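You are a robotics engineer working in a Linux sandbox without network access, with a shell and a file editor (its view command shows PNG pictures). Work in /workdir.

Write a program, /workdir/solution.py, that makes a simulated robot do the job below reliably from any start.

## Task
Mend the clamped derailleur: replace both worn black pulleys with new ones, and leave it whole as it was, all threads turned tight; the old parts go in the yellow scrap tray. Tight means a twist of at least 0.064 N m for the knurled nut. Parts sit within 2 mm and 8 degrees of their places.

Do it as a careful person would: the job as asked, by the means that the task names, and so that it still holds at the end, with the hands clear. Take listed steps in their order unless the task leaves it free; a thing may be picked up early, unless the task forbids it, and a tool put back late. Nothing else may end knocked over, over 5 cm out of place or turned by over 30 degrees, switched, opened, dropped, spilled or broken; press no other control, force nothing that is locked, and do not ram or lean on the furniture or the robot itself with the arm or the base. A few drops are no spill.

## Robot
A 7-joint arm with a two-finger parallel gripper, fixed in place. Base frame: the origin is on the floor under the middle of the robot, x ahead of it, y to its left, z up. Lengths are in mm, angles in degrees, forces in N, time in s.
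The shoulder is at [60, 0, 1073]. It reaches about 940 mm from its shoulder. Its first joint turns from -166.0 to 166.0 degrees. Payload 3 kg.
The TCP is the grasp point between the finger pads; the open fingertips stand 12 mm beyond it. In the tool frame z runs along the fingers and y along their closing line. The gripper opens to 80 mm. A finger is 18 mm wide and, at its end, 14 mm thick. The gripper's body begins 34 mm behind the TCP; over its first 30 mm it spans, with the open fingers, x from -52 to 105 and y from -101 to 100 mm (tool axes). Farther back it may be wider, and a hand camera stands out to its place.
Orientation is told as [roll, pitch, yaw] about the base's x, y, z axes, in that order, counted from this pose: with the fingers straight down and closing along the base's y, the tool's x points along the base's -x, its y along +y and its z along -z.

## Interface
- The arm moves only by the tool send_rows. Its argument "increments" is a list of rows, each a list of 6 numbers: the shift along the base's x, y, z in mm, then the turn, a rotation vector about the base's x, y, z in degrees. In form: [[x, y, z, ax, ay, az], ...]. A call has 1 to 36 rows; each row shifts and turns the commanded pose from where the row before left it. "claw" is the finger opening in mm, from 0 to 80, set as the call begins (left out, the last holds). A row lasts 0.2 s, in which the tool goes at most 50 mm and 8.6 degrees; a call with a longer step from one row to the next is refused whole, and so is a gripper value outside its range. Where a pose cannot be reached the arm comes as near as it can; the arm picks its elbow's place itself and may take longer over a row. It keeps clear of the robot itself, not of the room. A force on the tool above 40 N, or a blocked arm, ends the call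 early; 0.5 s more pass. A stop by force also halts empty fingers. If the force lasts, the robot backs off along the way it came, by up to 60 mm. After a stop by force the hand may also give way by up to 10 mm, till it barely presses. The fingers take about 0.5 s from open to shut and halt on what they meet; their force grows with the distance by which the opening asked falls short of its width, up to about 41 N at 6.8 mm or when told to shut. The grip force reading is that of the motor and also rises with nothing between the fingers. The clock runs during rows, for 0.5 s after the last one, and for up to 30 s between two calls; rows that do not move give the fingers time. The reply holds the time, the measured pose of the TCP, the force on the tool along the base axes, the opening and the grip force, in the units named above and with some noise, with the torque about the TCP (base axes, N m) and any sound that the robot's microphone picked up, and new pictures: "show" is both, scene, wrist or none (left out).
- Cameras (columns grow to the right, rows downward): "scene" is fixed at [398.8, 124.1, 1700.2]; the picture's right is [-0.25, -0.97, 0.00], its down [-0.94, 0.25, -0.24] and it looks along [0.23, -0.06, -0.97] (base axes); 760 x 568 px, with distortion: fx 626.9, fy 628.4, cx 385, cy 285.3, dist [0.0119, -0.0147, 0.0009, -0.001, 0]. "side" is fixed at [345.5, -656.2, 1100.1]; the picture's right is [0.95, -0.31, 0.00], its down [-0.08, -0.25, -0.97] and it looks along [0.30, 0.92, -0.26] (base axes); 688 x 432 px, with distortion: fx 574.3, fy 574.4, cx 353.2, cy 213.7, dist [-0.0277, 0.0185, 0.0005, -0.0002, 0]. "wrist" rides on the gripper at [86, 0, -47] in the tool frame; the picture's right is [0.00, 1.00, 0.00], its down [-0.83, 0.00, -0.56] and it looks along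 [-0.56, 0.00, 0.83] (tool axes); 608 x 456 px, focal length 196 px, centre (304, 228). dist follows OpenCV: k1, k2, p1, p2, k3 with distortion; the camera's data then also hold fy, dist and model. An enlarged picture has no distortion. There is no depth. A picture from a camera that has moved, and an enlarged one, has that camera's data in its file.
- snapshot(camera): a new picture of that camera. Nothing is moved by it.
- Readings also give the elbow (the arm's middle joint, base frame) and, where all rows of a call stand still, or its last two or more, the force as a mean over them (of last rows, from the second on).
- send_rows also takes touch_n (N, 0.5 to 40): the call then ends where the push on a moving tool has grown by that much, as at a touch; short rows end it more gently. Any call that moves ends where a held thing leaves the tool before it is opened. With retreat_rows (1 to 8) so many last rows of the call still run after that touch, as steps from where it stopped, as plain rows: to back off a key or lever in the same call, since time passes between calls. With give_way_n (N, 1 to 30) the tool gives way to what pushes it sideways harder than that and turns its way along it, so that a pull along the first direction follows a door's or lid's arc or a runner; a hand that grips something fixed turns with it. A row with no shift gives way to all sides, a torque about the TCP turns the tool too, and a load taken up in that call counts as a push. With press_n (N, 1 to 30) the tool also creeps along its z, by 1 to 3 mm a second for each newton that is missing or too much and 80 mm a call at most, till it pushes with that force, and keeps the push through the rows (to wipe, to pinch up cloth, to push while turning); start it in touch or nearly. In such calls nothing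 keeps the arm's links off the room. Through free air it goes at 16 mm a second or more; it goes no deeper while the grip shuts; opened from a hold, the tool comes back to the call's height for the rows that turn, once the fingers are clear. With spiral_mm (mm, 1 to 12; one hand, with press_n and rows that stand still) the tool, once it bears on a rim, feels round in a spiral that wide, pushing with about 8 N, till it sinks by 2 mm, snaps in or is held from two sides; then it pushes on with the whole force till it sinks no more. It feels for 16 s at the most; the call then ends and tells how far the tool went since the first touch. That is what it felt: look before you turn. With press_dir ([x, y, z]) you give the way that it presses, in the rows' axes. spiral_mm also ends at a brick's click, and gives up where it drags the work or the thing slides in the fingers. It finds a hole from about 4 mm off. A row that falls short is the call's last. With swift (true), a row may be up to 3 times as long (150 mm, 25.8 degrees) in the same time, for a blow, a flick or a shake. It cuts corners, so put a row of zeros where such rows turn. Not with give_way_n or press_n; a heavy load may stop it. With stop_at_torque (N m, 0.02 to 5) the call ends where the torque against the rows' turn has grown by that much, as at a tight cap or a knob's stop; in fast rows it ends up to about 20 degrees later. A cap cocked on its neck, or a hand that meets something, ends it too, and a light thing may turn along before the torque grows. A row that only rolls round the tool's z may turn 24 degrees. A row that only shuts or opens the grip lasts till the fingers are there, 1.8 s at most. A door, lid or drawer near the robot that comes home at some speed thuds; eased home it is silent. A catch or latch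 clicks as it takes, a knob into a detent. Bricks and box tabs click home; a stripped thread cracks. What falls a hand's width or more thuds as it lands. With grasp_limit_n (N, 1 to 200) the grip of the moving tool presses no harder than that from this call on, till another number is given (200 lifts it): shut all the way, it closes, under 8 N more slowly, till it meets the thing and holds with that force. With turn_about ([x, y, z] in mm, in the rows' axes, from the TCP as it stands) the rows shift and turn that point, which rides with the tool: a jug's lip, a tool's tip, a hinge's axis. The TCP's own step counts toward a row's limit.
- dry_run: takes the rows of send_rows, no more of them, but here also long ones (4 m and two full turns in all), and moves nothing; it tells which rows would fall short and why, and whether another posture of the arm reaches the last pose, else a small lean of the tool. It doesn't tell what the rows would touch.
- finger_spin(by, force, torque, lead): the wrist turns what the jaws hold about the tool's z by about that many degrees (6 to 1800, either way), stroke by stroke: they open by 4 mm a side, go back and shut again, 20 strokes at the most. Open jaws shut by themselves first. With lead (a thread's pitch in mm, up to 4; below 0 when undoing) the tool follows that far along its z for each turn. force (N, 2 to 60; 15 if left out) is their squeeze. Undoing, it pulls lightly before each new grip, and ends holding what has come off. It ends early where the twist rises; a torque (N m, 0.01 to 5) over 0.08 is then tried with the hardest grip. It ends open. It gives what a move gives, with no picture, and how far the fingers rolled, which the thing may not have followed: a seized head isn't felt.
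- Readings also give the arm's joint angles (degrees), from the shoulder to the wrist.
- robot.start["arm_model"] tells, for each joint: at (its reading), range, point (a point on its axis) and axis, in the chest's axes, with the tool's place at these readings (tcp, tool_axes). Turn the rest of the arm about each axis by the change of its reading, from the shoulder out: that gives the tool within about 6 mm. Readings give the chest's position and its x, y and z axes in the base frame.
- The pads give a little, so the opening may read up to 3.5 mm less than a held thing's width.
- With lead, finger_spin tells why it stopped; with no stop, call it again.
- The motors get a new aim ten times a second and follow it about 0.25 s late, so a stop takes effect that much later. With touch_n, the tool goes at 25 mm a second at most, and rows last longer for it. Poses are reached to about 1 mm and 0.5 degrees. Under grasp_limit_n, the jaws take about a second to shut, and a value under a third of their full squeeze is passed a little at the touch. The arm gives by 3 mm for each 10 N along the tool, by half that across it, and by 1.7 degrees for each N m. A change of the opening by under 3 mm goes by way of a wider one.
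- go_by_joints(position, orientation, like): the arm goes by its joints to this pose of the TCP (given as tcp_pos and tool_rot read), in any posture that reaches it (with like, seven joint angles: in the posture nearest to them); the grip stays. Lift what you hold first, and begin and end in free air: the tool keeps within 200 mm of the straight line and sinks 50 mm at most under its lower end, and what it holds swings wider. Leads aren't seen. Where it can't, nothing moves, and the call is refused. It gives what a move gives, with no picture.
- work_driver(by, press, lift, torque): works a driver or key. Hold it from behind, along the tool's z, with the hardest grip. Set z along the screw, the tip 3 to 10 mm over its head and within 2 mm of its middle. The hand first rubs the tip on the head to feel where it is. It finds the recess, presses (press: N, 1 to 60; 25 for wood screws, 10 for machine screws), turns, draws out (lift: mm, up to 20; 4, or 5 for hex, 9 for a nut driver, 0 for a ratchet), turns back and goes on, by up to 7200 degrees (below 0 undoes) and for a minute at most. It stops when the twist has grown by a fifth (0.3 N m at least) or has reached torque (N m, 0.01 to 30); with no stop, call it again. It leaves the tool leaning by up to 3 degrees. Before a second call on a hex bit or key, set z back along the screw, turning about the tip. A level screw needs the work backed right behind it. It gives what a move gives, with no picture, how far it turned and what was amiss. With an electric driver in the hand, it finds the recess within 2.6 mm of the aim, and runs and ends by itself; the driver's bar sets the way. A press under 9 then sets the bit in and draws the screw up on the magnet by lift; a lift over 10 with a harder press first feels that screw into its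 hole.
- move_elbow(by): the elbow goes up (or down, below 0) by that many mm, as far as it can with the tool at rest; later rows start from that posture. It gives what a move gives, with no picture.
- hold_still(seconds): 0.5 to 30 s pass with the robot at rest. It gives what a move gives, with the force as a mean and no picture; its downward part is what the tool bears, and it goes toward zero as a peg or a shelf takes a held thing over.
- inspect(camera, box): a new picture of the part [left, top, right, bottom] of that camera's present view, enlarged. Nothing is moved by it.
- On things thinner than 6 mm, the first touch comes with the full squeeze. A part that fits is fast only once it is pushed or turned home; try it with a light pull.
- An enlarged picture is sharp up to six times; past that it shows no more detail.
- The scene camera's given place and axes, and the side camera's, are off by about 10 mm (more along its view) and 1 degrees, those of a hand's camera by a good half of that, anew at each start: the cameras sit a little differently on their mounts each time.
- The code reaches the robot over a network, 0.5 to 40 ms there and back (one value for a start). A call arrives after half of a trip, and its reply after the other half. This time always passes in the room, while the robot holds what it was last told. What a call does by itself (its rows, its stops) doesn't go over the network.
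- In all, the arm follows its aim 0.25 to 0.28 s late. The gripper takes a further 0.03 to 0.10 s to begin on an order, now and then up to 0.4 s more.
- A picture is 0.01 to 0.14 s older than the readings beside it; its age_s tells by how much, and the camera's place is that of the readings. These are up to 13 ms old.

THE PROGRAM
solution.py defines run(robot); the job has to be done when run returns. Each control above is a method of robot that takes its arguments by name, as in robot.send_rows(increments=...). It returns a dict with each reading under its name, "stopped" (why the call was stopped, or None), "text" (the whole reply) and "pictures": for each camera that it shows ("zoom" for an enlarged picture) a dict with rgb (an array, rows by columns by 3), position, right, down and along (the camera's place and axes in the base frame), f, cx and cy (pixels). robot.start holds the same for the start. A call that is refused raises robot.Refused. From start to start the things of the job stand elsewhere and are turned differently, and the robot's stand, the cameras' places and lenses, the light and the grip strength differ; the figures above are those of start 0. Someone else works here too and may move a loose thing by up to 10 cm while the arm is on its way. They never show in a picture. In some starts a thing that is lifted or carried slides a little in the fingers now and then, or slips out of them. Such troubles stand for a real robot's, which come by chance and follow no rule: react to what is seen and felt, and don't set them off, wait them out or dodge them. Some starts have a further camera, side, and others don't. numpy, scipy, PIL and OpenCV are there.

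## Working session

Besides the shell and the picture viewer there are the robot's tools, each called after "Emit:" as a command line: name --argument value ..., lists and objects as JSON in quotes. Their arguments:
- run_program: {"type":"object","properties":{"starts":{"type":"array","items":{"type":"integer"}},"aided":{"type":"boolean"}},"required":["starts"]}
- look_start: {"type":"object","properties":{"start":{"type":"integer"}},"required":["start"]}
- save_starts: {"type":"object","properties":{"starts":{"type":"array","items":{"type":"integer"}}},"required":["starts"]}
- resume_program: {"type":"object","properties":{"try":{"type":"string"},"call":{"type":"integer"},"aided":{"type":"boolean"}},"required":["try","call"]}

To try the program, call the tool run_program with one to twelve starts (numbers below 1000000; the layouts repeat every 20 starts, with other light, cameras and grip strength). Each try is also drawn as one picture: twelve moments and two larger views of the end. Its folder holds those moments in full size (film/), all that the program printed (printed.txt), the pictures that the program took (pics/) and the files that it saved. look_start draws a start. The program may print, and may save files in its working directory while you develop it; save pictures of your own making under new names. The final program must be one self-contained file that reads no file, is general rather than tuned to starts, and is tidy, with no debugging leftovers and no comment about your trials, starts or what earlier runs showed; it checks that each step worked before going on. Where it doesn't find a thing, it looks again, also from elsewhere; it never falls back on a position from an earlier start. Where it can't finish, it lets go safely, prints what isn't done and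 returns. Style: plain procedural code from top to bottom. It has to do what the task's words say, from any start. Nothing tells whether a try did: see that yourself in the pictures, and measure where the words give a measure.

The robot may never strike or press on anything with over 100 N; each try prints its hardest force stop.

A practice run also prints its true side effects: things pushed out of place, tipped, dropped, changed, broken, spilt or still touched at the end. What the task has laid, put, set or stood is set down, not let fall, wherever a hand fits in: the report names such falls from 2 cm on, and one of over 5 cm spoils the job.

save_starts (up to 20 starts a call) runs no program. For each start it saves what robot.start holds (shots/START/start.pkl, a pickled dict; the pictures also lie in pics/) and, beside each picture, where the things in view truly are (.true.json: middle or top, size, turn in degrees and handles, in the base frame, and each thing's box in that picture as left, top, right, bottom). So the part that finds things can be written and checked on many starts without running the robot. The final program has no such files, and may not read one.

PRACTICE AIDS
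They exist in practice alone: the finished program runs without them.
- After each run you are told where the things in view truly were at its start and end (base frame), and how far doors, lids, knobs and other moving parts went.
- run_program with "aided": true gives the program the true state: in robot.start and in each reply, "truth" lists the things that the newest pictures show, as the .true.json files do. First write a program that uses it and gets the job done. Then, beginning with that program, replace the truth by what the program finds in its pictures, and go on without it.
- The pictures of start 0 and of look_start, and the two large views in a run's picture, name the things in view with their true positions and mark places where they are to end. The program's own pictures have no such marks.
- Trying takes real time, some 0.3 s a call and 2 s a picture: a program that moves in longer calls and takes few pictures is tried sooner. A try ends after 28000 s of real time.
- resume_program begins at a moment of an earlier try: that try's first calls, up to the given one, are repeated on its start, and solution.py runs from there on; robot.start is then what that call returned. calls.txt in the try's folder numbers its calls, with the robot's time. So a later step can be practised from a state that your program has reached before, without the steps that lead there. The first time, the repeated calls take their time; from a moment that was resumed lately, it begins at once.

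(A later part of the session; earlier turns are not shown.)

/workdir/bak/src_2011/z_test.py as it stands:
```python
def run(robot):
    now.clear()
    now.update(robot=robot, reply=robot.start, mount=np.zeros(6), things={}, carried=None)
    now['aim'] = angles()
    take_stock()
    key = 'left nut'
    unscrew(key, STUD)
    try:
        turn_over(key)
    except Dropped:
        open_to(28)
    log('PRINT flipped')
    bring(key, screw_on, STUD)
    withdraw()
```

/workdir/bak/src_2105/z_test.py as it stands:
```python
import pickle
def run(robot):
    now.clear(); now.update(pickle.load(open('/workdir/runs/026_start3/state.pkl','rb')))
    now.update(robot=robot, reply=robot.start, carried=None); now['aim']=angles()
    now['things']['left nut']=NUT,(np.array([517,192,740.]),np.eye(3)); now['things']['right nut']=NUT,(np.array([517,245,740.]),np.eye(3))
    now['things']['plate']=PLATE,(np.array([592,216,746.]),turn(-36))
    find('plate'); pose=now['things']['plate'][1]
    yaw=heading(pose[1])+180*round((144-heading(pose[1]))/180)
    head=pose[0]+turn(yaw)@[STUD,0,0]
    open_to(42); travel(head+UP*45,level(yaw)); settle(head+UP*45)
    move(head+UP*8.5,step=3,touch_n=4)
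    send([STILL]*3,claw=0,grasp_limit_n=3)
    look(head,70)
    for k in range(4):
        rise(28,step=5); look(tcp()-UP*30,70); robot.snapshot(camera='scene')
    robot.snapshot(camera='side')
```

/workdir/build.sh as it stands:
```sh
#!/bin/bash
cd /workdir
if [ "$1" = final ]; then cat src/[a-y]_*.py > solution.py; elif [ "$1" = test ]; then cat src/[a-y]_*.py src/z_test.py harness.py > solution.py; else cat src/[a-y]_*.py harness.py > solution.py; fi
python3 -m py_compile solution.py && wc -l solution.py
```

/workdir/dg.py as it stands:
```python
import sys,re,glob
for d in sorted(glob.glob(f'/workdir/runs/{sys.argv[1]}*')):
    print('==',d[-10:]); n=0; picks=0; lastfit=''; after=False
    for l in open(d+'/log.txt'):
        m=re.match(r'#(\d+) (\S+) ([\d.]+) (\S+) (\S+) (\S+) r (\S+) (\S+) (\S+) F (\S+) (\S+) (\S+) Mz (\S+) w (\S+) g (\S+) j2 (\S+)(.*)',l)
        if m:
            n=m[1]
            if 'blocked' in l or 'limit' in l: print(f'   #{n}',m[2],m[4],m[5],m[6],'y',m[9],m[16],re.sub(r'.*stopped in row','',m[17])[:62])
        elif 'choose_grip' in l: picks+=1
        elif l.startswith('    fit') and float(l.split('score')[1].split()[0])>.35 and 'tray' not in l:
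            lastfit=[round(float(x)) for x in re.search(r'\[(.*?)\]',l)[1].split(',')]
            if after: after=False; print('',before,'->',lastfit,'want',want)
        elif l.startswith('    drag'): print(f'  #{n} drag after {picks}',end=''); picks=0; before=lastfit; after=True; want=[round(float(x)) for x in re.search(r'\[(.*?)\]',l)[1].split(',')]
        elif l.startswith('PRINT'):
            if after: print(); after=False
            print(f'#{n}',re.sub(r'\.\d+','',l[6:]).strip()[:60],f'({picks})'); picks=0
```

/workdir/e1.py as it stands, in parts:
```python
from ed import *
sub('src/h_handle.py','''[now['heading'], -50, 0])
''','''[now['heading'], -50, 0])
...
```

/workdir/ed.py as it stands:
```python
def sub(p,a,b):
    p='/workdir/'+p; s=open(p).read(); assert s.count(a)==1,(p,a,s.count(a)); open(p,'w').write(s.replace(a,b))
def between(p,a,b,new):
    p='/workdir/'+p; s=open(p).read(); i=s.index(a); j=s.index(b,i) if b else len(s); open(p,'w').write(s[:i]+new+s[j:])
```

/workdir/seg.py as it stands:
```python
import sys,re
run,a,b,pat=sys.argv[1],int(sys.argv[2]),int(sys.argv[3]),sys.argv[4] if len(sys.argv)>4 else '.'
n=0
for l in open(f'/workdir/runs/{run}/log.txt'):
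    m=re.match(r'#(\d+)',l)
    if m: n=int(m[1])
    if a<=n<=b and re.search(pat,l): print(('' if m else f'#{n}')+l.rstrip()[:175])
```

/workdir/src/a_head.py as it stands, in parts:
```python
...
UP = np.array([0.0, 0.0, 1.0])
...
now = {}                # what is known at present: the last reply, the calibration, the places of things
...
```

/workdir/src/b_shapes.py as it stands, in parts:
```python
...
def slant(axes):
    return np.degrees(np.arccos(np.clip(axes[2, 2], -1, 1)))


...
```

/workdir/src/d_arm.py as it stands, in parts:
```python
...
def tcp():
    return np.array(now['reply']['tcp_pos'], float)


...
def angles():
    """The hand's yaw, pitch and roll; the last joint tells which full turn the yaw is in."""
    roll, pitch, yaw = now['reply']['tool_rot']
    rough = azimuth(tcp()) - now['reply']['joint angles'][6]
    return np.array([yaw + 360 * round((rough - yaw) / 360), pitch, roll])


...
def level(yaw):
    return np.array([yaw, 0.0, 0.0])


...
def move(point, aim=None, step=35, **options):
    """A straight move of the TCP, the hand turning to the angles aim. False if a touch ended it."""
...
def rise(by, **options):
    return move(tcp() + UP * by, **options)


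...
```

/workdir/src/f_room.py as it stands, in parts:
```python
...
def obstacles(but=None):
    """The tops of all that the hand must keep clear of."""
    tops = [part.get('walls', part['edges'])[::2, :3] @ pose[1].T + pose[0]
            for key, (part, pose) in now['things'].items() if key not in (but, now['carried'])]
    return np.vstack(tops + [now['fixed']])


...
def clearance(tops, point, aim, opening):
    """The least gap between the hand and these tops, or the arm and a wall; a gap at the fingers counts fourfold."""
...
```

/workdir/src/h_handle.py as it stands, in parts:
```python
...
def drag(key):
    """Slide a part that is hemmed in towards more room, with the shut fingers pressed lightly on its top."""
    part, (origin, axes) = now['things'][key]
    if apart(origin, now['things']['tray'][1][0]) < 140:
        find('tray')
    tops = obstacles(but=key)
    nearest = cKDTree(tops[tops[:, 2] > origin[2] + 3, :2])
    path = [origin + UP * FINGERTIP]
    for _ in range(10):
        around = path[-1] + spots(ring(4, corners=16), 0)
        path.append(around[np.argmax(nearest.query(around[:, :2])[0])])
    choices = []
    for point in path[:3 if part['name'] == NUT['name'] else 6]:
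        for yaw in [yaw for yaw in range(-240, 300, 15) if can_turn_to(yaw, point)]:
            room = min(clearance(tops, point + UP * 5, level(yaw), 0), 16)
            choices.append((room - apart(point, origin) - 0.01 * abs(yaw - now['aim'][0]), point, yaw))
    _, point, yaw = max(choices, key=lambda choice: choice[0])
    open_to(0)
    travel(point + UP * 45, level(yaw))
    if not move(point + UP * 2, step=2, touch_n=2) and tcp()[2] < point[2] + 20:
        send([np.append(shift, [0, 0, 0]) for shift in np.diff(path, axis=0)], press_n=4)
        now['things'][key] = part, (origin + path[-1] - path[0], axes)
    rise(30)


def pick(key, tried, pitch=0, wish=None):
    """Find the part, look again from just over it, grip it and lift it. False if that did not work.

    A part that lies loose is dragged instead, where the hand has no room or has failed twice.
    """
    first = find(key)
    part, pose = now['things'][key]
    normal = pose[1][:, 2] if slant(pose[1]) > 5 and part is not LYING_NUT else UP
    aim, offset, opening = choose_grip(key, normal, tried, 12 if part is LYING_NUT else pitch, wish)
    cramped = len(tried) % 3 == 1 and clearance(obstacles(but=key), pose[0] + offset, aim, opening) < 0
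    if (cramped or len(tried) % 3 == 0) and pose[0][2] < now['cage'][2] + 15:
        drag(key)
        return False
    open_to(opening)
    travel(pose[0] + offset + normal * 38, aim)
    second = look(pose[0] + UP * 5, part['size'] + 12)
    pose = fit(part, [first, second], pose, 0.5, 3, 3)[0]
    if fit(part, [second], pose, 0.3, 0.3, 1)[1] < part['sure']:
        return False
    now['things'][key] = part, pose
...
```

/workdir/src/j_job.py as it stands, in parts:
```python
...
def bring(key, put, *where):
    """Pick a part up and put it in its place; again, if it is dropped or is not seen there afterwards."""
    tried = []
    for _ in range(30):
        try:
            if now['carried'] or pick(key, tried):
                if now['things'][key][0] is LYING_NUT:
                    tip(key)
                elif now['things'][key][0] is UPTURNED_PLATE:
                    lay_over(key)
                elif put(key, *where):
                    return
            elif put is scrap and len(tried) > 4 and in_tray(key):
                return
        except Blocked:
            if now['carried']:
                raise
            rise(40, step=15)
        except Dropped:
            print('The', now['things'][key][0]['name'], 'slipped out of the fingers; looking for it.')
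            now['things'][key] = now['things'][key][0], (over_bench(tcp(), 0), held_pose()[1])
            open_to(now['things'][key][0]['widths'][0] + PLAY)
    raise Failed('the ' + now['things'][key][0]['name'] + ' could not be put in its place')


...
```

```bash
cd /workdir && python3 seg.py 049_start0 334 420 'choose|fit new.* 2 |pick/move.*touch|blocked' | cut -c1-125|head -14; python3 seg.py 049_start0 420 600 'blocked' | wc -l;  python3 seg.py 049_start18 797 817 'choose|fit new' | cut -c1-125; python3 seg.py 049_start9 505 730 'choose|pick/move.*touch' | cut -c1-100|head -9
```

```text
#380    choose_grip [-29.36, -22.93, -39.68] [0.66, 9.0, 9.07] 61.7
#385 pick/travel/move 545.1 632.1 187.9 832.1 r -25.4 -14.8 -30.2 F 0.2 -0.1 0.7 Mz -0.01 w 62.1 g 0.0 j2 44/-70 the wrist le
#386 bring/rise/move 545.9 632.2 184.8 834.1 r -26.1 -15.0 -30.3 F 0.3 0.0 -0.3 Mz -0.03 w 62.1 g 0.1 j2 43/-68 the wrist lea
#389    choose_grip [3.33, 7.5, -44.39] [0.67, 9.01, 9.07] 61.7
#391 pick/travel/move 552.6 628.5 189.2 831.6 r -29.5 4.9 -7.9 F -0.3 -1.6 -0.1 Mz 0.01 w 62.1 g 0.1 j2 48/-79 the wrist lean
#392 bring/rise/move 553.5 631.0 182.2 835.9 r -31.2 5.0 -6.9 F 0.9 0.5 -1.4 Mz -0.02 w 62.1 g 0.0 j2 48/-73 the wrist leant 
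#395    choose_grip [-62.35, -40.28, -22.17] [0.72, 9.03, 9.04] 61.7
#397 pick/travel/move 560.9 628.4 190.5 832.0 r -14.4 -26.9 -40.8 F 0.3 0.3 0.3 Mz 0.0 w 62.1 g 0.1 j2 38/-57 the wrist leant
#398 bring/rise/move 561.8 628.7 187.5 832.4 r -14.8 -27.5 -42.0 F -0.6 0.5 0.0 Mz 0.01 w 62.1 g 0.1 j2 38/-56 the wrist lean
#401    choose_grip [-93.29, -41.06, -0.22] [0.53, 8.39, 9.65] 61.7
#404 pick/travel/move 569.7 630.6 184.3 834.7 r -0.2 -28.7 -84.6 F 0.0 1.0 -0.2 Mz -0.02 w 62.1 g 0.1 j2 38/108 the forearm l
#405 bring/rise/move 570.5 630.8 181.6 836.1 r 0.1 -29.3 -85.5 F 0.5 -0.8 -0.6 Mz -0.01 w 62.1 g 0.1 j2 38/109 the forearm le
#408    choose_grip [37.9, 26.22, -25.31] [0.67, 7.46, 10.38] 61.7
#414 pick/travel/move 583.2 631.7 193.3 832.4 r -21.3 22.5 19.0 F 0.3 0.0 0.3 Mz -0.02 w 62.1 g 0.0 j2 44/-36 the wrist leant
48
#797    fit new red pulley 1 [576.66, 183.31, 741.26] yaw 16.55 slant 0.68 score 0.72
#800    fit new red pulley 1 [674.47, 196.86, 759.73] yaw 6.64 slant 2.52 score 0.1
#804    fit new red pulley 1 [680.77, 210.71, 746.63] yaw 30.96 slant 26.99 score 0.52
#807    fit new red pulley 1 [681.24, 209.32, 749.93] yaw 30.68 slant 28.92 score 0.55
#807    choose_grip [55.23, 24.11, -16.48] [-0.12, 6.19, 11.2] 61.7
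#506    choose_grip [149.0, 0.0, -0.0] [0.0, 0.0, 12.8] 61.7
#527    choose_grip [17.82, 0.0, -0.0] [0.0, 0.0, 12.8] 53.7
#537 bring/pick/move 749.4 265.5 668.4 778.2 r -0.1 0.1 17.7 F 0.1 -0.4 0.3 Mz 0.0 w 53.5 g 0.8 j2 5
#543    choose_grip [115.92, 0.0, -0.0] [0.0, 0.0, 12.8] 53.7
#557    choose_grip [1.39, 0.0, -0.0] [0.0, 0.0, 12.8] 61.7
#568 bring/pick/move 786.6 264.5 692.8 778.1 r -0.1 0.0 1.3 F -0.6 -0.4 1.1 Mz -0.01 w 61.7 g 0.5 j2
#574    choose_grip [-31.36, 0.0, -0.0] [0.0, 0.0, 12.8] 53.7
#581 bring/pick/move 800.2 265.0 693.7 778.2 r -0.2 -0.1 -31.3 F 0.7 -1.0 0.4 Mz -0.01 w 53.5 g 0.4 
#587    choose_grip [116.04, 0.0, -0.0] [0.0, 0.0, 12.8] 61.7
```

```bash
cd /workdir && python3 - <<'E'
from ed import *
sub('src/h_handle.py','''    A part that lies loose is dragged instead, where the hand has no room or has failed twice.
''','''    A fallen part is dragged instead after two failures, or if it leans so that the hand has no room.
''')
sub('src/h_handle.py','''    cramped = len(tried) % 3 == 1 and clearance(obstacles(but=key), pose[0] + offset, aim, opening) < 0
    if (cramped or len(tried) % 3 == 0) and pose[0][2] < now['cage'][2] + 15:
''','''    leans = slant(pose[1]) > 15
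    cramped = leans and len(tried) % 3 == 1 and clearance(obstacles(but=key), pose[0] + offset, aim, opening) < 0
    if (cramped or len(tried) % 3 == 0) and pose[0][2] - now['cage'][2] < (35 if leans else 15):
''')
sub('src/h_handle.py',"tcp()[2] < point[2] + 20:","tcp()[2] < point[2] + 25:")
sub('src/h_handle.py',"np.diff(path, axis=0)], press_n=4)","np.diff(path, axis=0)], press_n=3, touch_n=10)")
sub('src/j_job.py','''    tried = []
    for _ in range(30):''','''    tried, blocks = [], 0
    for _ in range(30):''')
sub('src/j_job.py','''            if now['carried']:
                raise
            rise(40, step=15)
''','''            blocks += 1
            if now['carried'] or blocks > 2:
                raise
            move(tcp() + UP * 40, level(angles()[0]), step=15)
''')
E
cp src/z_test.py bak/z_toss.py; ./build.sh test
```

```text
1385 solution.py
```

Emit:
run_program --starts '[20,21,23,38]'

```text
start 20: the program ran to its end; ended at 1492 s after 1169 calls; force stops 2, the hardest at 46 N; side effects: none; picture: runs/050_start20/film.png
truly, at the start (base frame, mm): cage plate middle [668.0, 95.0, 795.0], turned -90.0 degrees; new red pulley middle [536.0, -18.0, 762.0], turned -89.0 degrees; new red pulley middle [537.0, -94.0, 762.0], turned -89.0 degrees; knurled nut middle [668.0, 131.0, 798.0], turned -90.0 degrees; knurled nut middle [668.0, 59.0, 798.0], turned -90.0 degrees; worn black pulley middle [668.0, 131.0, 787.0], turned -90.0 degrees; worn black pulley middle [668.0, 59.0, 787.0], turned -90.0 degrees; yellow scrap tray top [639.0, 225.0, 747.0], turned -5.0 degrees; peg board middle [586.0, -55.0, 751.0], turned -89.0 degrees; shiny fourteen-tooth sprocket middle [608.0, -190.0, 777.0], turned -90.0 degrees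; shiny eighteen-tooth sprocket middle [656.0, -190.0, 785.0], turned -90.0 degrees; shiny twenty-five-tooth sprocket middle [705.0, -190.0, 799.0], turned -90.0 degrees; slotted block middle [703.0, -190.0, 751.0], turned -90.0 degrees; shiny twenty-two-tooth sprocket middle [753.0, -190.0, 793.0], turned -90.0 degrees; yellow scrap tray middle [639.0, 226.0, 756.0], turned -5.0 degrees; sprocket spacer middle [607.0, -312.0, 767.0], turned -90.0 degrees
truly, at the end (base frame, mm): cage plate middle [668.0, 96.0, 795.0], turned -91.0 degrees; new red pulley middle [518.0, 137.0, 744.0], turned -147.0 degrees; new red pulley middle [619.0, 66.0, 745.0], turned -37.0 degrees; knurled nut middle [472.0, 83.0, 745.0], turned 20.0 degrees; knurled nut middle [668.0, 59.0, 798.0], turned -90.0 degrees; worn black pulley middle [668.0, 132.0, 787.0], turned -91.0 degrees; worn black pulley middle [668.0, 60.0, 787.0], turned -77.0 degrees; yellow scrap tray top [655.0, 254.0, 744.0], turned -6.0 degrees; peg board middle [587.0, -56.0, 751.0], turned -89.0 degrees; yellow scrap tray middle [655.0, 254.0, 753.0], turned -6.0 degrees; shiny fourteen-tooth sprocket middle [608.0, -190.0, 777.0], turned -90.0 degrees; shiny eighteen-tooth sprocket middle [656.0, -190.0, 785.0], turned -90.0 degrees; shiny twenty-five-tooth sprocket middle [705.0, -190.0, 799.0], turned -90.0 degrees; slotted block middle [703.0, -190.0, 751.0], turned -90.0 degrees; shiny twenty-two-tooth sprocket middle [753.0, -190.0, 793.0], turned -90.0 degrees; shiny thirty-two-tooth sprocket middle [801.0, -190.0, 813.0], turned -90.0 degrees
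FAILED right new the new red pulley was not found

start 21: the program ran to its end; ended at 824 s after 626 calls; force stops 0; side effects: none; picture: runs/050_start21/film.png
truly, at the start (base frame, mm): cage plate middle [618.0, 195.0, 795.0], turned -90.0 degrees; new red pulley middle [544.0, 93.0, 762.0], turned -91.0 degrees; new red pulley middle [543.0, 17.0, 762.0], turned -91.0 degrees; knurled nut middle [618.0, 231.0, 798.0], turned -90.0 degrees; knurled nut middle [618.0, 159.0, 798.0], turned -90.0 degrees; worn black pulley middle [618.0, 231.0, 787.0], turned -90.0 degrees; worn black pulley middle [618.0, 159.0, 787.0], turned -90.0 degrees; yellow scrap tray top [658.0, 350.0, 744.0], turned -90.0 degrees; shiny fourteen-tooth sprocket middle [558.0, -90.0, 777.0], turned -90.0 degrees; shiny eighteen-tooth sprocket middle [606.0, -90.0, 785.0], turned -90.0 degrees; peg board middle [594.0, 54.0, 751.0], turned -91.0 degrees; shiny twenty-five-tooth sprocket middle [655.0, -90.0, 799.0], turned -90.0 degrees; slotted block middle [653.0, -90.0, 751.0], turned -90.0 degrees; sprocket spacer middle [557.0, -212.0, 767.0], turned -90.0 degrees; shiny twenty-two-tooth sprocket middle [702.0, -90.0, 793.0], turned -90.0 degrees
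truly, at the end (base frame, mm): cage plate middle [618.0, 195.0, 795.0], turned -90.0 degrees; new red pulley middle [624.0, 264.0, 764.0], turned 18.0 degrees; new red pulley middle [467.0, 247.0, 744.0], turned 131.0 degrees; knurled nut middle [467.0, 175.0, 745.0], turned -57.0 degrees; knurled nut middle [618.0, 159.0, 798.0], turned -90.0 degrees; worn black pulley middle [618.0, 231.0, 787.0], turned -90.0 degrees; worn black pulley middle [618.0, 159.0, 787.0], turned -90.0 degrees; yellow scrap tray top [658.0, 354.0, 744.0], turned -92.0 degrees; peg board middle [594.0, 52.0, 751.0], turned -91.0 degrees; shiny fourteen-tooth sprocket middle [558.0, -90.0, 777.0], turned -90.0 degrees; yellow scrap tray middle [658.0, 354.0, 753.0], turned -92.0 degrees; shiny eighteen-tooth sprocket middle [606.0, -90.0, 785.0], turned -90.0 degrees; shiny twenty-five-tooth sprocket middle [655.0, -90.0, 799.0], turned -90.0 degrees; slotted block middle [653.0, -90.0, 751.0], turned -90.0 degrees; shiny twenty-two-tooth sprocket middle [702.0, -90.0, 793.0], turned -90.0 degrees; shiny thirty-two-tooth sprocket middle [751.0, -90.0, 813.0], turned -90.0 degrees
FAILED left new the new red pulley was not found

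start 23: the program ran to its end; ended at 894 s after 693 calls; force stops 0; side effects: none; picture: runs/050_start23/film.png
truly, at the start (base frame, mm): cage plate middle [668.0, 195.0, 795.0], turned -90.0 degrees; new red pulley middle [554.0, 91.0, 762.0], turned -95.0 degrees; new red pulley middle [548.0, 16.0, 762.0], turned -95.0 degrees; knurled nut middle [668.0, 231.0, 798.0], turned -90.0 degrees; knurled nut middle [668.0, 159.0, 798.0], turned -90.0 degrees; worn black pulley middle [668.0, 231.0, 787.0], turned -90.0 degrees; worn black pulley middle [668.0, 159.0, 787.0], turned -90.0 degrees; yellow scrap tray top [708.0, 350.0, 744.0], turned -90.0 degrees; peg board middle [601.0, 49.0, 751.0], turned -95.0 degrees; shiny fourteen-tooth sprocket middle [608.0, -90.0, 777.0], turned -90.0 degrees; shiny eighteen-tooth sprocket middle [656.0, -90.0, 785.0], turned -90.0 degrees
truly, at the end (base frame, mm): cage plate middle [668.0, 195.0, 795.0], turned -90.0 degrees; new red pulley middle [454.0, 156.0, 744.0], turned 147.0 degrees; new red pulley middle [518.0, 255.0, 744.0], turned 114.0 degrees; knurled nut middle [516.0, 183.0, 745.0], turned 49.0 degrees; knurled nut middle [668.0, 159.0, 798.0], turned -90.0 degrees; worn black pulley middle [668.0, 231.0, 787.0], turned -95.0 degrees; worn black pulley middle [668.0, 159.0, 787.0], turned -81.0 degrees; yellow scrap tray top [708.0, 350.0, 744.0], turned -90.0 degrees; peg board middle [600.0, 49.0, 751.0], turned -95.0 degrees; yellow scrap tray middle [708.0, 350.0, 753.0], turned -90.0 degrees; shiny fourteen-tooth sprocket middle [608.0, -90.0, 777.0], turned -90.0 degrees; shiny eighteen-tooth sprocket middle [656.0, -90.0, 785.0], turned -90.0 degrees; shiny twenty-five-tooth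 sprocket middle [705.0, -90.0, 799.0], turned -90.0 degrees; slotted block middle [703.0, -90.0, 751.0], turned -90.0 degrees; shiny twenty-two-tooth sprocket middle [752.0, -90.0, 793.0], turned -90.0 degrees; shiny thirty-two-tooth sprocket middle [801.0, -90.0, 813.0], turned -90.0 degrees
The new red pulley slipped out of the fingers; looking for it.

start 38: the program ran to its end; ended at 1820 s after 1407 calls; force stops 0; side effects: scrap tray was pushed out of place; picture: runs/050_start38/film.png
truly, at the start (base frame, mm): cage plate middle [718.0, 295.0, 795.0], turned -90.0 degrees; new red pulley middle [679.0, 192.0, 762.0], turned -90.0 degrees; new red pulley middle [680.0, 116.0, 762.0], turned -90.0 degrees; knurled nut middle [718.0, 331.0, 798.0], turned -90.0 degrees; knurled nut middle [718.0, 259.0, 798.0], turned -90.0 degrees; worn black pulley middle [718.0, 331.0, 787.0], turned -90.0 degrees; worn black pulley middle [718.0, 259.0, 787.0], turned -90.0 degrees; yellow scrap tray top [610.0, 310.0, 747.0], turned 54.0 degrees; yellow scrap tray middle [609.0, 310.0, 756.0], turned 54.0 degrees
truly, at the end (base frame, mm): cage plate middle [718.0, 295.0, 795.0], turned -90.0 degrees; new red pulley middle [718.0, 219.0, 745.0], turned -95.0 degrees; new red pulley middle [670.0, 214.0, 744.0], turned 38.0 degrees; knurled nut middle [494.0, 355.0, 745.0], turned -46.0 degrees; knurled nut middle [718.0, 259.0, 798.0], turned -89.0 degrees; worn black pulley middle [717.0, 331.0, 787.0], turned -95.0 degrees; worn black pulley middle [718.0, 260.0, 787.0], turned -150.0 degrees; yellow scrap tray top [589.0, 264.0, 744.0], turned 54.0 degrees; yellow scrap tray middle [589.0, 264.0, 753.0], turned 54.0 degrees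; peg board middle [737.0, 138.0, 751.0], turned -84.0 degrees; shiny fourteen-tooth sprocket middle [658.0, 10.0, 777.0], turned -90.0 degrees; shiny eighteen-tooth sprocket middle [706.0, 10.0, 785.0], turned -90.0 degrees
FAILED right new the new red pulley could not be put in its place
The knurled nut slipped out of the fingers; looking for it.
FAILED left new the hand met something on its way down
```

```bash
cd /workdir && python3 dg.py 050 | awk '/^#|^==/{c=0} {if(c++<4)print}' | grep -v toss | cut -c1-110
```

```text
== 50_start20
   #175 set_down/let_go/open_to 461.4 128.7 753.6 y 90.1 26/-75  1: the force on the tool passed its limit at 
#179 got right new 44 (1)
#235 got left nut 35 (1)
#383 FAILED right new the new red pulley was not found (0)
  #440 drag after 3 [643, 22, 739] -> [645, 21, 740] want [650, 19, 739]
  #474 drag after 3 [645, 21, 740] -> [642, 22, 740] want [645, 20, 740]
#501 got left nut 96 (1)
   #571 bring/pick/drag 709.4 184.7 760.1 y -89.9 48/29  3: the force on the tool passed its limit at 40 N (th
  #572 drag after 3 [705, 185, 741] -> [707, 188, 744] want [735, 209, 741]
  #624 drag after 3 [706, 185, 741] -> [729, 206, 741] want [736, 211, 741]
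#652 got left new 130 (1)
#712 got left nut 37 (1)
  #781 drag after 3 [622, 193, 750] -> [625, 199, 745] want [634, 204, 750]
  #826 drag after 3 [626, 197, 745] -> [631, 208, 745] want [637, 217, 745]
  #871 drag after 3 [631, 210, 746] -> [638, 218, 745] want [640, 220, 746]
#1053 got left new 322 (2)
  #1111 drag after 3 [675, 21, 746] -> [681, 19, 735] want [710, 10, 746]
#1166 got left nut 92 (2)
== 50_start21
  #176 drag after 3 [557, 141, 741] -> [548, 158, 742] want [542, 173, 741]
#206 got right new 74 (1)
#265 got left nut 36 (1)
#319 got right new 35 (1)
#378 got left nut 40 (1)
#506 FAILED left new the new red pulley was not found (0)
#570 got left nut 28 (1)
#623 got left nut 33 (1)
== 50_start23
#159 got right new 31 (1)
#244 got left nut 61 (2)
#320 got right new 39 (1)
#380 got left nut 38 (1)
#396 The new red pulley slipped out of the fingers; looking for i (1)
#465 got left new 41 (1)
#522 got left nut 36 (1)
#568 got left new 27 (1)
  #626 drag after 3 [657, 121, 740] -> [659, 121, 740] want [673, 118, 740]
  #663 drag after 3 [659, 120, 741] -> [659, 120, 740] want [666, 117, 741]
#690 got left nut 103 (1)
== 50_start38
  #160 drag after 1 [681, 246, 748] -> [675, 246, 746] want [675, 243, 748]
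  #183 drag after 2 [675, 248, 746] -> [672, 243, 745] want [676, 241, 746]
  #221 drag after 3 [674, 242, 744] -> [673, 244, 744] want [673, 244, 744]
#523 FAILED right new the new red pulley could not be put in its  (0)
  #593 drag after 3 [585, 370, 744] -> [585, 332, 745] want [587, 330, 744]
  #636 drag after 3 [584, 332, 746] -> [588, 302, 745] want [593, 295, 746]
  #677 drag after 3 [583, 304, 748] -> [592, 278, 747] want [596, 269, 748]
#725 got left nut 182 (2)
#766 The knurled nut slipped out of the fingers; looking for it. (1)
#795 got left nut 49 (1)
  #861 drag after 1 [712, 221, 748] -> [720, 220, 748] want [720, 221, 748]
  #889 drag after 2 [720, 220, 747] -> [723, 220, 743] want [720, 222, 747]
  #932 drag after 3 [723, 220, 743] -> [724, 221, 743] want [723, 220, 743]
#1218 FAILED left new the hand met something on its way down (2)
  #1313 drag after 3 [587, 259, 744] -> [593, 257, 745] want [594, 257, 744]
#1342 got left nut 102 (1)
#1404 got left nut 40 (1)
```

```bash
cd /workdir && python3 - <<'E'
from ed import *
sub('src/h_handle.py','''    if not move(point + UP * 2, step=2, touch_n=2) and tcp()[2] < point[2] + 25:
''','''    highest = max(10, (part['edges'][:, :3] @ axes[2]).max()) + 5     # a touch above this is not on the part
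    if not move(point + UP * 2, step=2, touch_n=2) and tcp()[2] < point[2] + highest:
''')
E
./build.sh; rm -rf bak/src_drag; cp -r src bak/src_drag; sed -n '/^def drag/,/^def let_go/p' src/h_handle.py
```

```text
1346 solution.py
def drag(key):
    """Slide a part that is hemmed in towards more room, with the shut fingers pressed lightly on its top."""
    part, (origin, axes) = now['things'][key]
    if apart(origin, now['things']['tray'][1][0]) < 140:
        find('tray')
    tops = obstacles(but=key)
    nearest = cKDTree(tops[tops[:, 2] > origin[2] + 3, :2])
    path = [origin + UP * FINGERTIP]
    for _ in range(10):
        around = path[-1] + spots(ring(4, corners=16), 0)
        path.append(around[np.argmax(nearest.query(around[:, :2])[0])])
    choices = []
    for point in path[:3 if part['name'] == NUT['name'] else 6]:
        for yaw in [yaw for yaw in range(-240, 300, 15) if can_turn_to(yaw, point)]:
            room = min(clearance(tops, point + UP * 5, level(yaw), 0), 16)
            choices.append((room - apart(point, origin) - 0.01 * abs(yaw - now['aim'][0]), point, yaw))
    _, point, yaw = max(choices, key=lambda choice: choice[0])
    open_to(0)
    travel(point + UP * 45, level(yaw))
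    highest = max(10, (part['edges'][:, :3] @ axes[2]).max()) + 5     # a touch above this is not on the part
    if not move(point + UP * 2, step=2, touch_n=2) and tcp()[2] < point[2] + highest:
        send([np.append(shift, [0, 0, 0]) for shift in np.diff(path, axis=0)], press_n=3, touch_n=10)
        now['things'][key] = part, (origin + path[-1] - path[0], axes)
    rise(30)


def pick(key, tried, pitch=0, wish=None):
    """Find the part, look again from just over it, grip it and lift it. False if that did not work.

    A fallen part is dragged instead after two failures, or if it leans so that the hand has no room.
    """
    first = find(key)
    part, pose = now['things'][key]
    normal = pose[1][:, 2] if slant(pose[1]) > 5 and part is not LYING_NUT else UP
    aim, offset, opening = choose_grip(key, normal, tried, 12 if part is LYING_NUT else pitch, wish)
    leans = slant(pose[1]) > 15
    cramped = leans and len(tried) % 3 == 1 and clearance(obstacles(but=key), pose[0] + offset, aim, opening) < 0
    if (cramped or len(tried) % 3 == 0) and pose[0][2] - now['cage'][2] < (35 if leans else 15):
        drag(key)
        return False
    open_to(opening)
    travel(pose[0] + offset + normal * 38, aim)
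    second = look(pose[0] + UP * 5, part['size'] + 12)
    pose = fit(part, [first, second], pose, 0.5, 3, 3)[0]
    if fit(part, [second], pose, 0.3, 0.3, 1)[1] < part['sure']:
        return False
    now['things'][key] = part, pose
    if part['period'] == 180:
        aim[0] += skew(heading(pose[1]), aim[0], 90)

    point = pose[0] + offset
    below = part['below'] if pose[0][2] > now['cage'][2] + 14 else 0
    if move(point + normal * 32, aim, step=5, touch_n=5):
        settle(point + normal * 32, 0.6)
        if move(point - normal * below, step=4.5, touch_n=5):
            settle(point - normal * below, 0.6)
        else:
            rise(0.4)
    if (tcp() - point) @ normal < min(2.5 + len(tried) / 2, 5):
        send([STILL], claw=0, grasp_limit_n=1 if part is UPTURNED_PLATE else 200)
        if jaws_fit(part, 2):
            take_hold(key)
            if move(tcp() + normal * 24, step=4, touch_n=12):
                tried.clear()
                return True
            move(point, step=4, touch_n=5)
        elif part is PLATE and now['reply']['grip_width'] < 4:    # the block is not on top
            now['things'][key] = UPTURNED_PLATE, pose
        open_to(opening)
    if part is UPTURNED_PLATE:
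        now['things'][key] = PLATE, pose
    move(point + normal * 38)
    return False


def let_go(key):
```

Emit:
run_program --starts '[80,76]'

```text
start 80: the program ran to its end; ended at 844 s after 574 calls; force stops 0; side effects: none; picture: runs/051_start80/film.png
truly, at the start (base frame, mm): cage plate middle [668.0, 95.0, 795.0], turned -90.0 degrees; new red pulley middle [536.0, -18.0, 762.0], turned -89.0 degrees; new red pulley middle [537.0, -94.0, 762.0], turned -89.0 degrees; knurled nut middle [668.0, 131.0, 798.0], turned -90.0 degrees; knurled nut middle [668.0, 59.0, 798.0], turned -90.0 degrees; worn black pulley middle [668.0, 131.0, 787.0], turned -90.0 degrees; worn black pulley middle [668.0, 59.0, 787.0], turned -90.0 degrees; yellow scrap tray top [639.0, 225.0, 747.0], turned -5.0 degrees; yellow scrap tray middle [639.0, 226.0, 756.0], turned -5.0 degrees; peg board middle [586.0, -55.0, 751.0], turned -89.0 degrees
truly, at the end (base frame, mm): cage plate middle [668.0, 95.0, 795.0], turned -90.0 degrees; new red pulley middle [668.0, 131.0, 787.0], turned -132.0 degrees; new red pulley middle [668.0, 59.0, 787.0], turned 0.0 degrees; knurled nut middle [668.0, 131.0, 798.0], turned 11.0 degrees; knurled nut middle [668.0, 59.0, 798.0], turned 16.0 degrees; worn black pulley middle [636.0, 201.0, 752.0], turned 111.0 degrees; worn black pulley middle [638.0, 237.0, 752.0], turned -49.0 degrees; yellow scrap tray top [638.0, 224.0, 747.0], turned -5.0 degrees; yellow scrap tray middle [638.0, 225.0, 756.0], turned -5.0 degrees; peg board middle [586.0, -55.0, 751.0], turned -89.0 degrees; leaflet middle [946.0, 47.0, 873.0], turned -91.0 degrees; shiny eighteen-tooth sprocket middle [656.0, -190.0, 785.0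], turned -90.0 degrees; shiny twenty-five-tooth sprocket middle [705.0, -190.0, 799.0], turned -90.0 degrees; shiny fourteen-tooth sprocket middle [608.0, -190.0, 777.0], turned -90.0 degrees; shiny twenty-two-tooth sprocket middle [752.0, -190.0, 793.0], turned -90.0 degrees; slotted block middle [703.0, -190.0, 751.0], turned -90.0 degrees
Done: new pulleys fitted, both nuts tight, worn pulleys in the tray.

start 76: the program ran to its end; ended at 826 s after 559 calls; force stops 0; side effects: none; picture: runs/051_start76/film.png
truly, at the start (base frame, mm): cage plate middle [370.0, 646.0, 795.0], turned -45.0 degrees; new red pulley middle [422.0, 558.0, 762.0], turned -49.0 degrees; new red pulley middle [472.0, 500.0, 762.0], turned -49.0 degrees; knurled nut middle [344.0, 671.0, 798.0], turned -45.0 degrees; knurled nut middle [395.0, 620.0, 798.0], turned -45.0 degrees; worn black pulley middle [344.0, 671.0, 787.0], turned -45.0 degrees; worn black pulley middle [395.0, 620.0, 787.0], turned -45.0 degrees; yellow scrap tray top [272.0, 734.0, 747.0], turned 30.0 degrees; shiny fourteen-tooth sprocket middle [529.0, 402.0, 777.0], turned -45.0 degrees; shiny eighteen-tooth sprocket middle [563.0, 436.0, 785.0], turned -45.0 degrees; shiny twenty-five-tooth sprocket middle [597.0, 470.0, 799.0], turned -45.0 degrees; peg board middle [485.0, 562.0, 751.0], turned -49.0 degrees; slotted block middle [596.0, 469.0, 751.0], turned -45.0 degrees; shiny twenty-two-tooth sprocket middle [631.0, 504.0, 793.0], turned -45.0 degrees; sprocket spacer middle [614.0, 315.0, 767.0], turned -45.0 degrees; shiny thirty-two-tooth sprocket middle [666.0, 538.0, 813.0], turned -45.0 degrees
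truly, at the end (base frame, mm): cage plate middle [370.0, 646.0, 795.0], turned -45.0 degrees; new red pulley middle [344.0, 671.0, 787.0], turned -20.0 degrees; new red pulley middle [396.0, 620.0, 787.0], turned -37.0 degrees; knurled nut middle [344.0, 671.0, 798.0], turned 57.0 degrees; knurled nut middle [395.0, 620.0, 798.0], turned 133.0 degrees; worn black pulley middle [275.0, 703.0, 752.0], turned -175.0 degrees; worn black pulley middle [254.0, 733.0, 752.0], turned 8.0 degrees; yellow scrap tray top [269.0, 725.0, 747.0], turned 34.0 degrees; yellow scrap tray middle [268.0, 726.0, 756.0], turned 34.0 degrees; peg board middle [485.0, 562.0, 751.0], turned -49.0 degrees; leaflet middle [623.0, 818.0, 873.0], turned -49.0 degrees; shiny eighteen-tooth sprocket middle [563.0, 436.0, 785.0], turned -45.0 degrees; shiny twenty-five-tooth sprocket middle [597.0, 470.0, 799.0], turned -45.0 degrees; shiny fourteen-tooth sprocket middle [529.0, 402.0, 777.0], turned -45.0 degrees; shiny twenty-two-tooth sprocket middle [631.0, 504.0, 793.0], turned -45.0 degrees; slotted block middle [596.0, 469.0, 751.0], turned -45.0 degrees
Done: new pulleys fitted, both nuts tight, worn pulleys in the tray.
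```

```bash
cd /workdir && python3 dg.py 051 | cut -c1-120
```

```text
== 51_start76
#556 Done: new pulleys fitted, both nuts tight, worn pulleys in t (8)
== 51_start80
#571 Done: new pulleys fitted, both nuts tight, worn pulleys in t (8)
```

```bash
cd /workdir && cat build.sh && ./build.sh final && wc -l solution.py && awk 'length>120' solution.py | wc -l && python3 -m pyflakes solution.py 2>&1 | head; grep -n -i -E "open\(|pickle|truth|imwrite|\.save|debug|trial|start [0-9]|TODO" solution.py | head
```

```text
#!/bin/bash
cd /workdir
if [ "$1" = final ]; then cat src/[a-y]_*.py > solution.py; elif [ "$1" = test ]; then cat src/[a-y]_*.py src/z_test.py harness.py > solution.py; else cat src/[a-y]_*.py harness.py > solution.py; fi
python3 -m py_compile solution.py && wc -l solution.py
1287 solution.py
1287 solution.py
0
python3.13: No module named pyflakes
```

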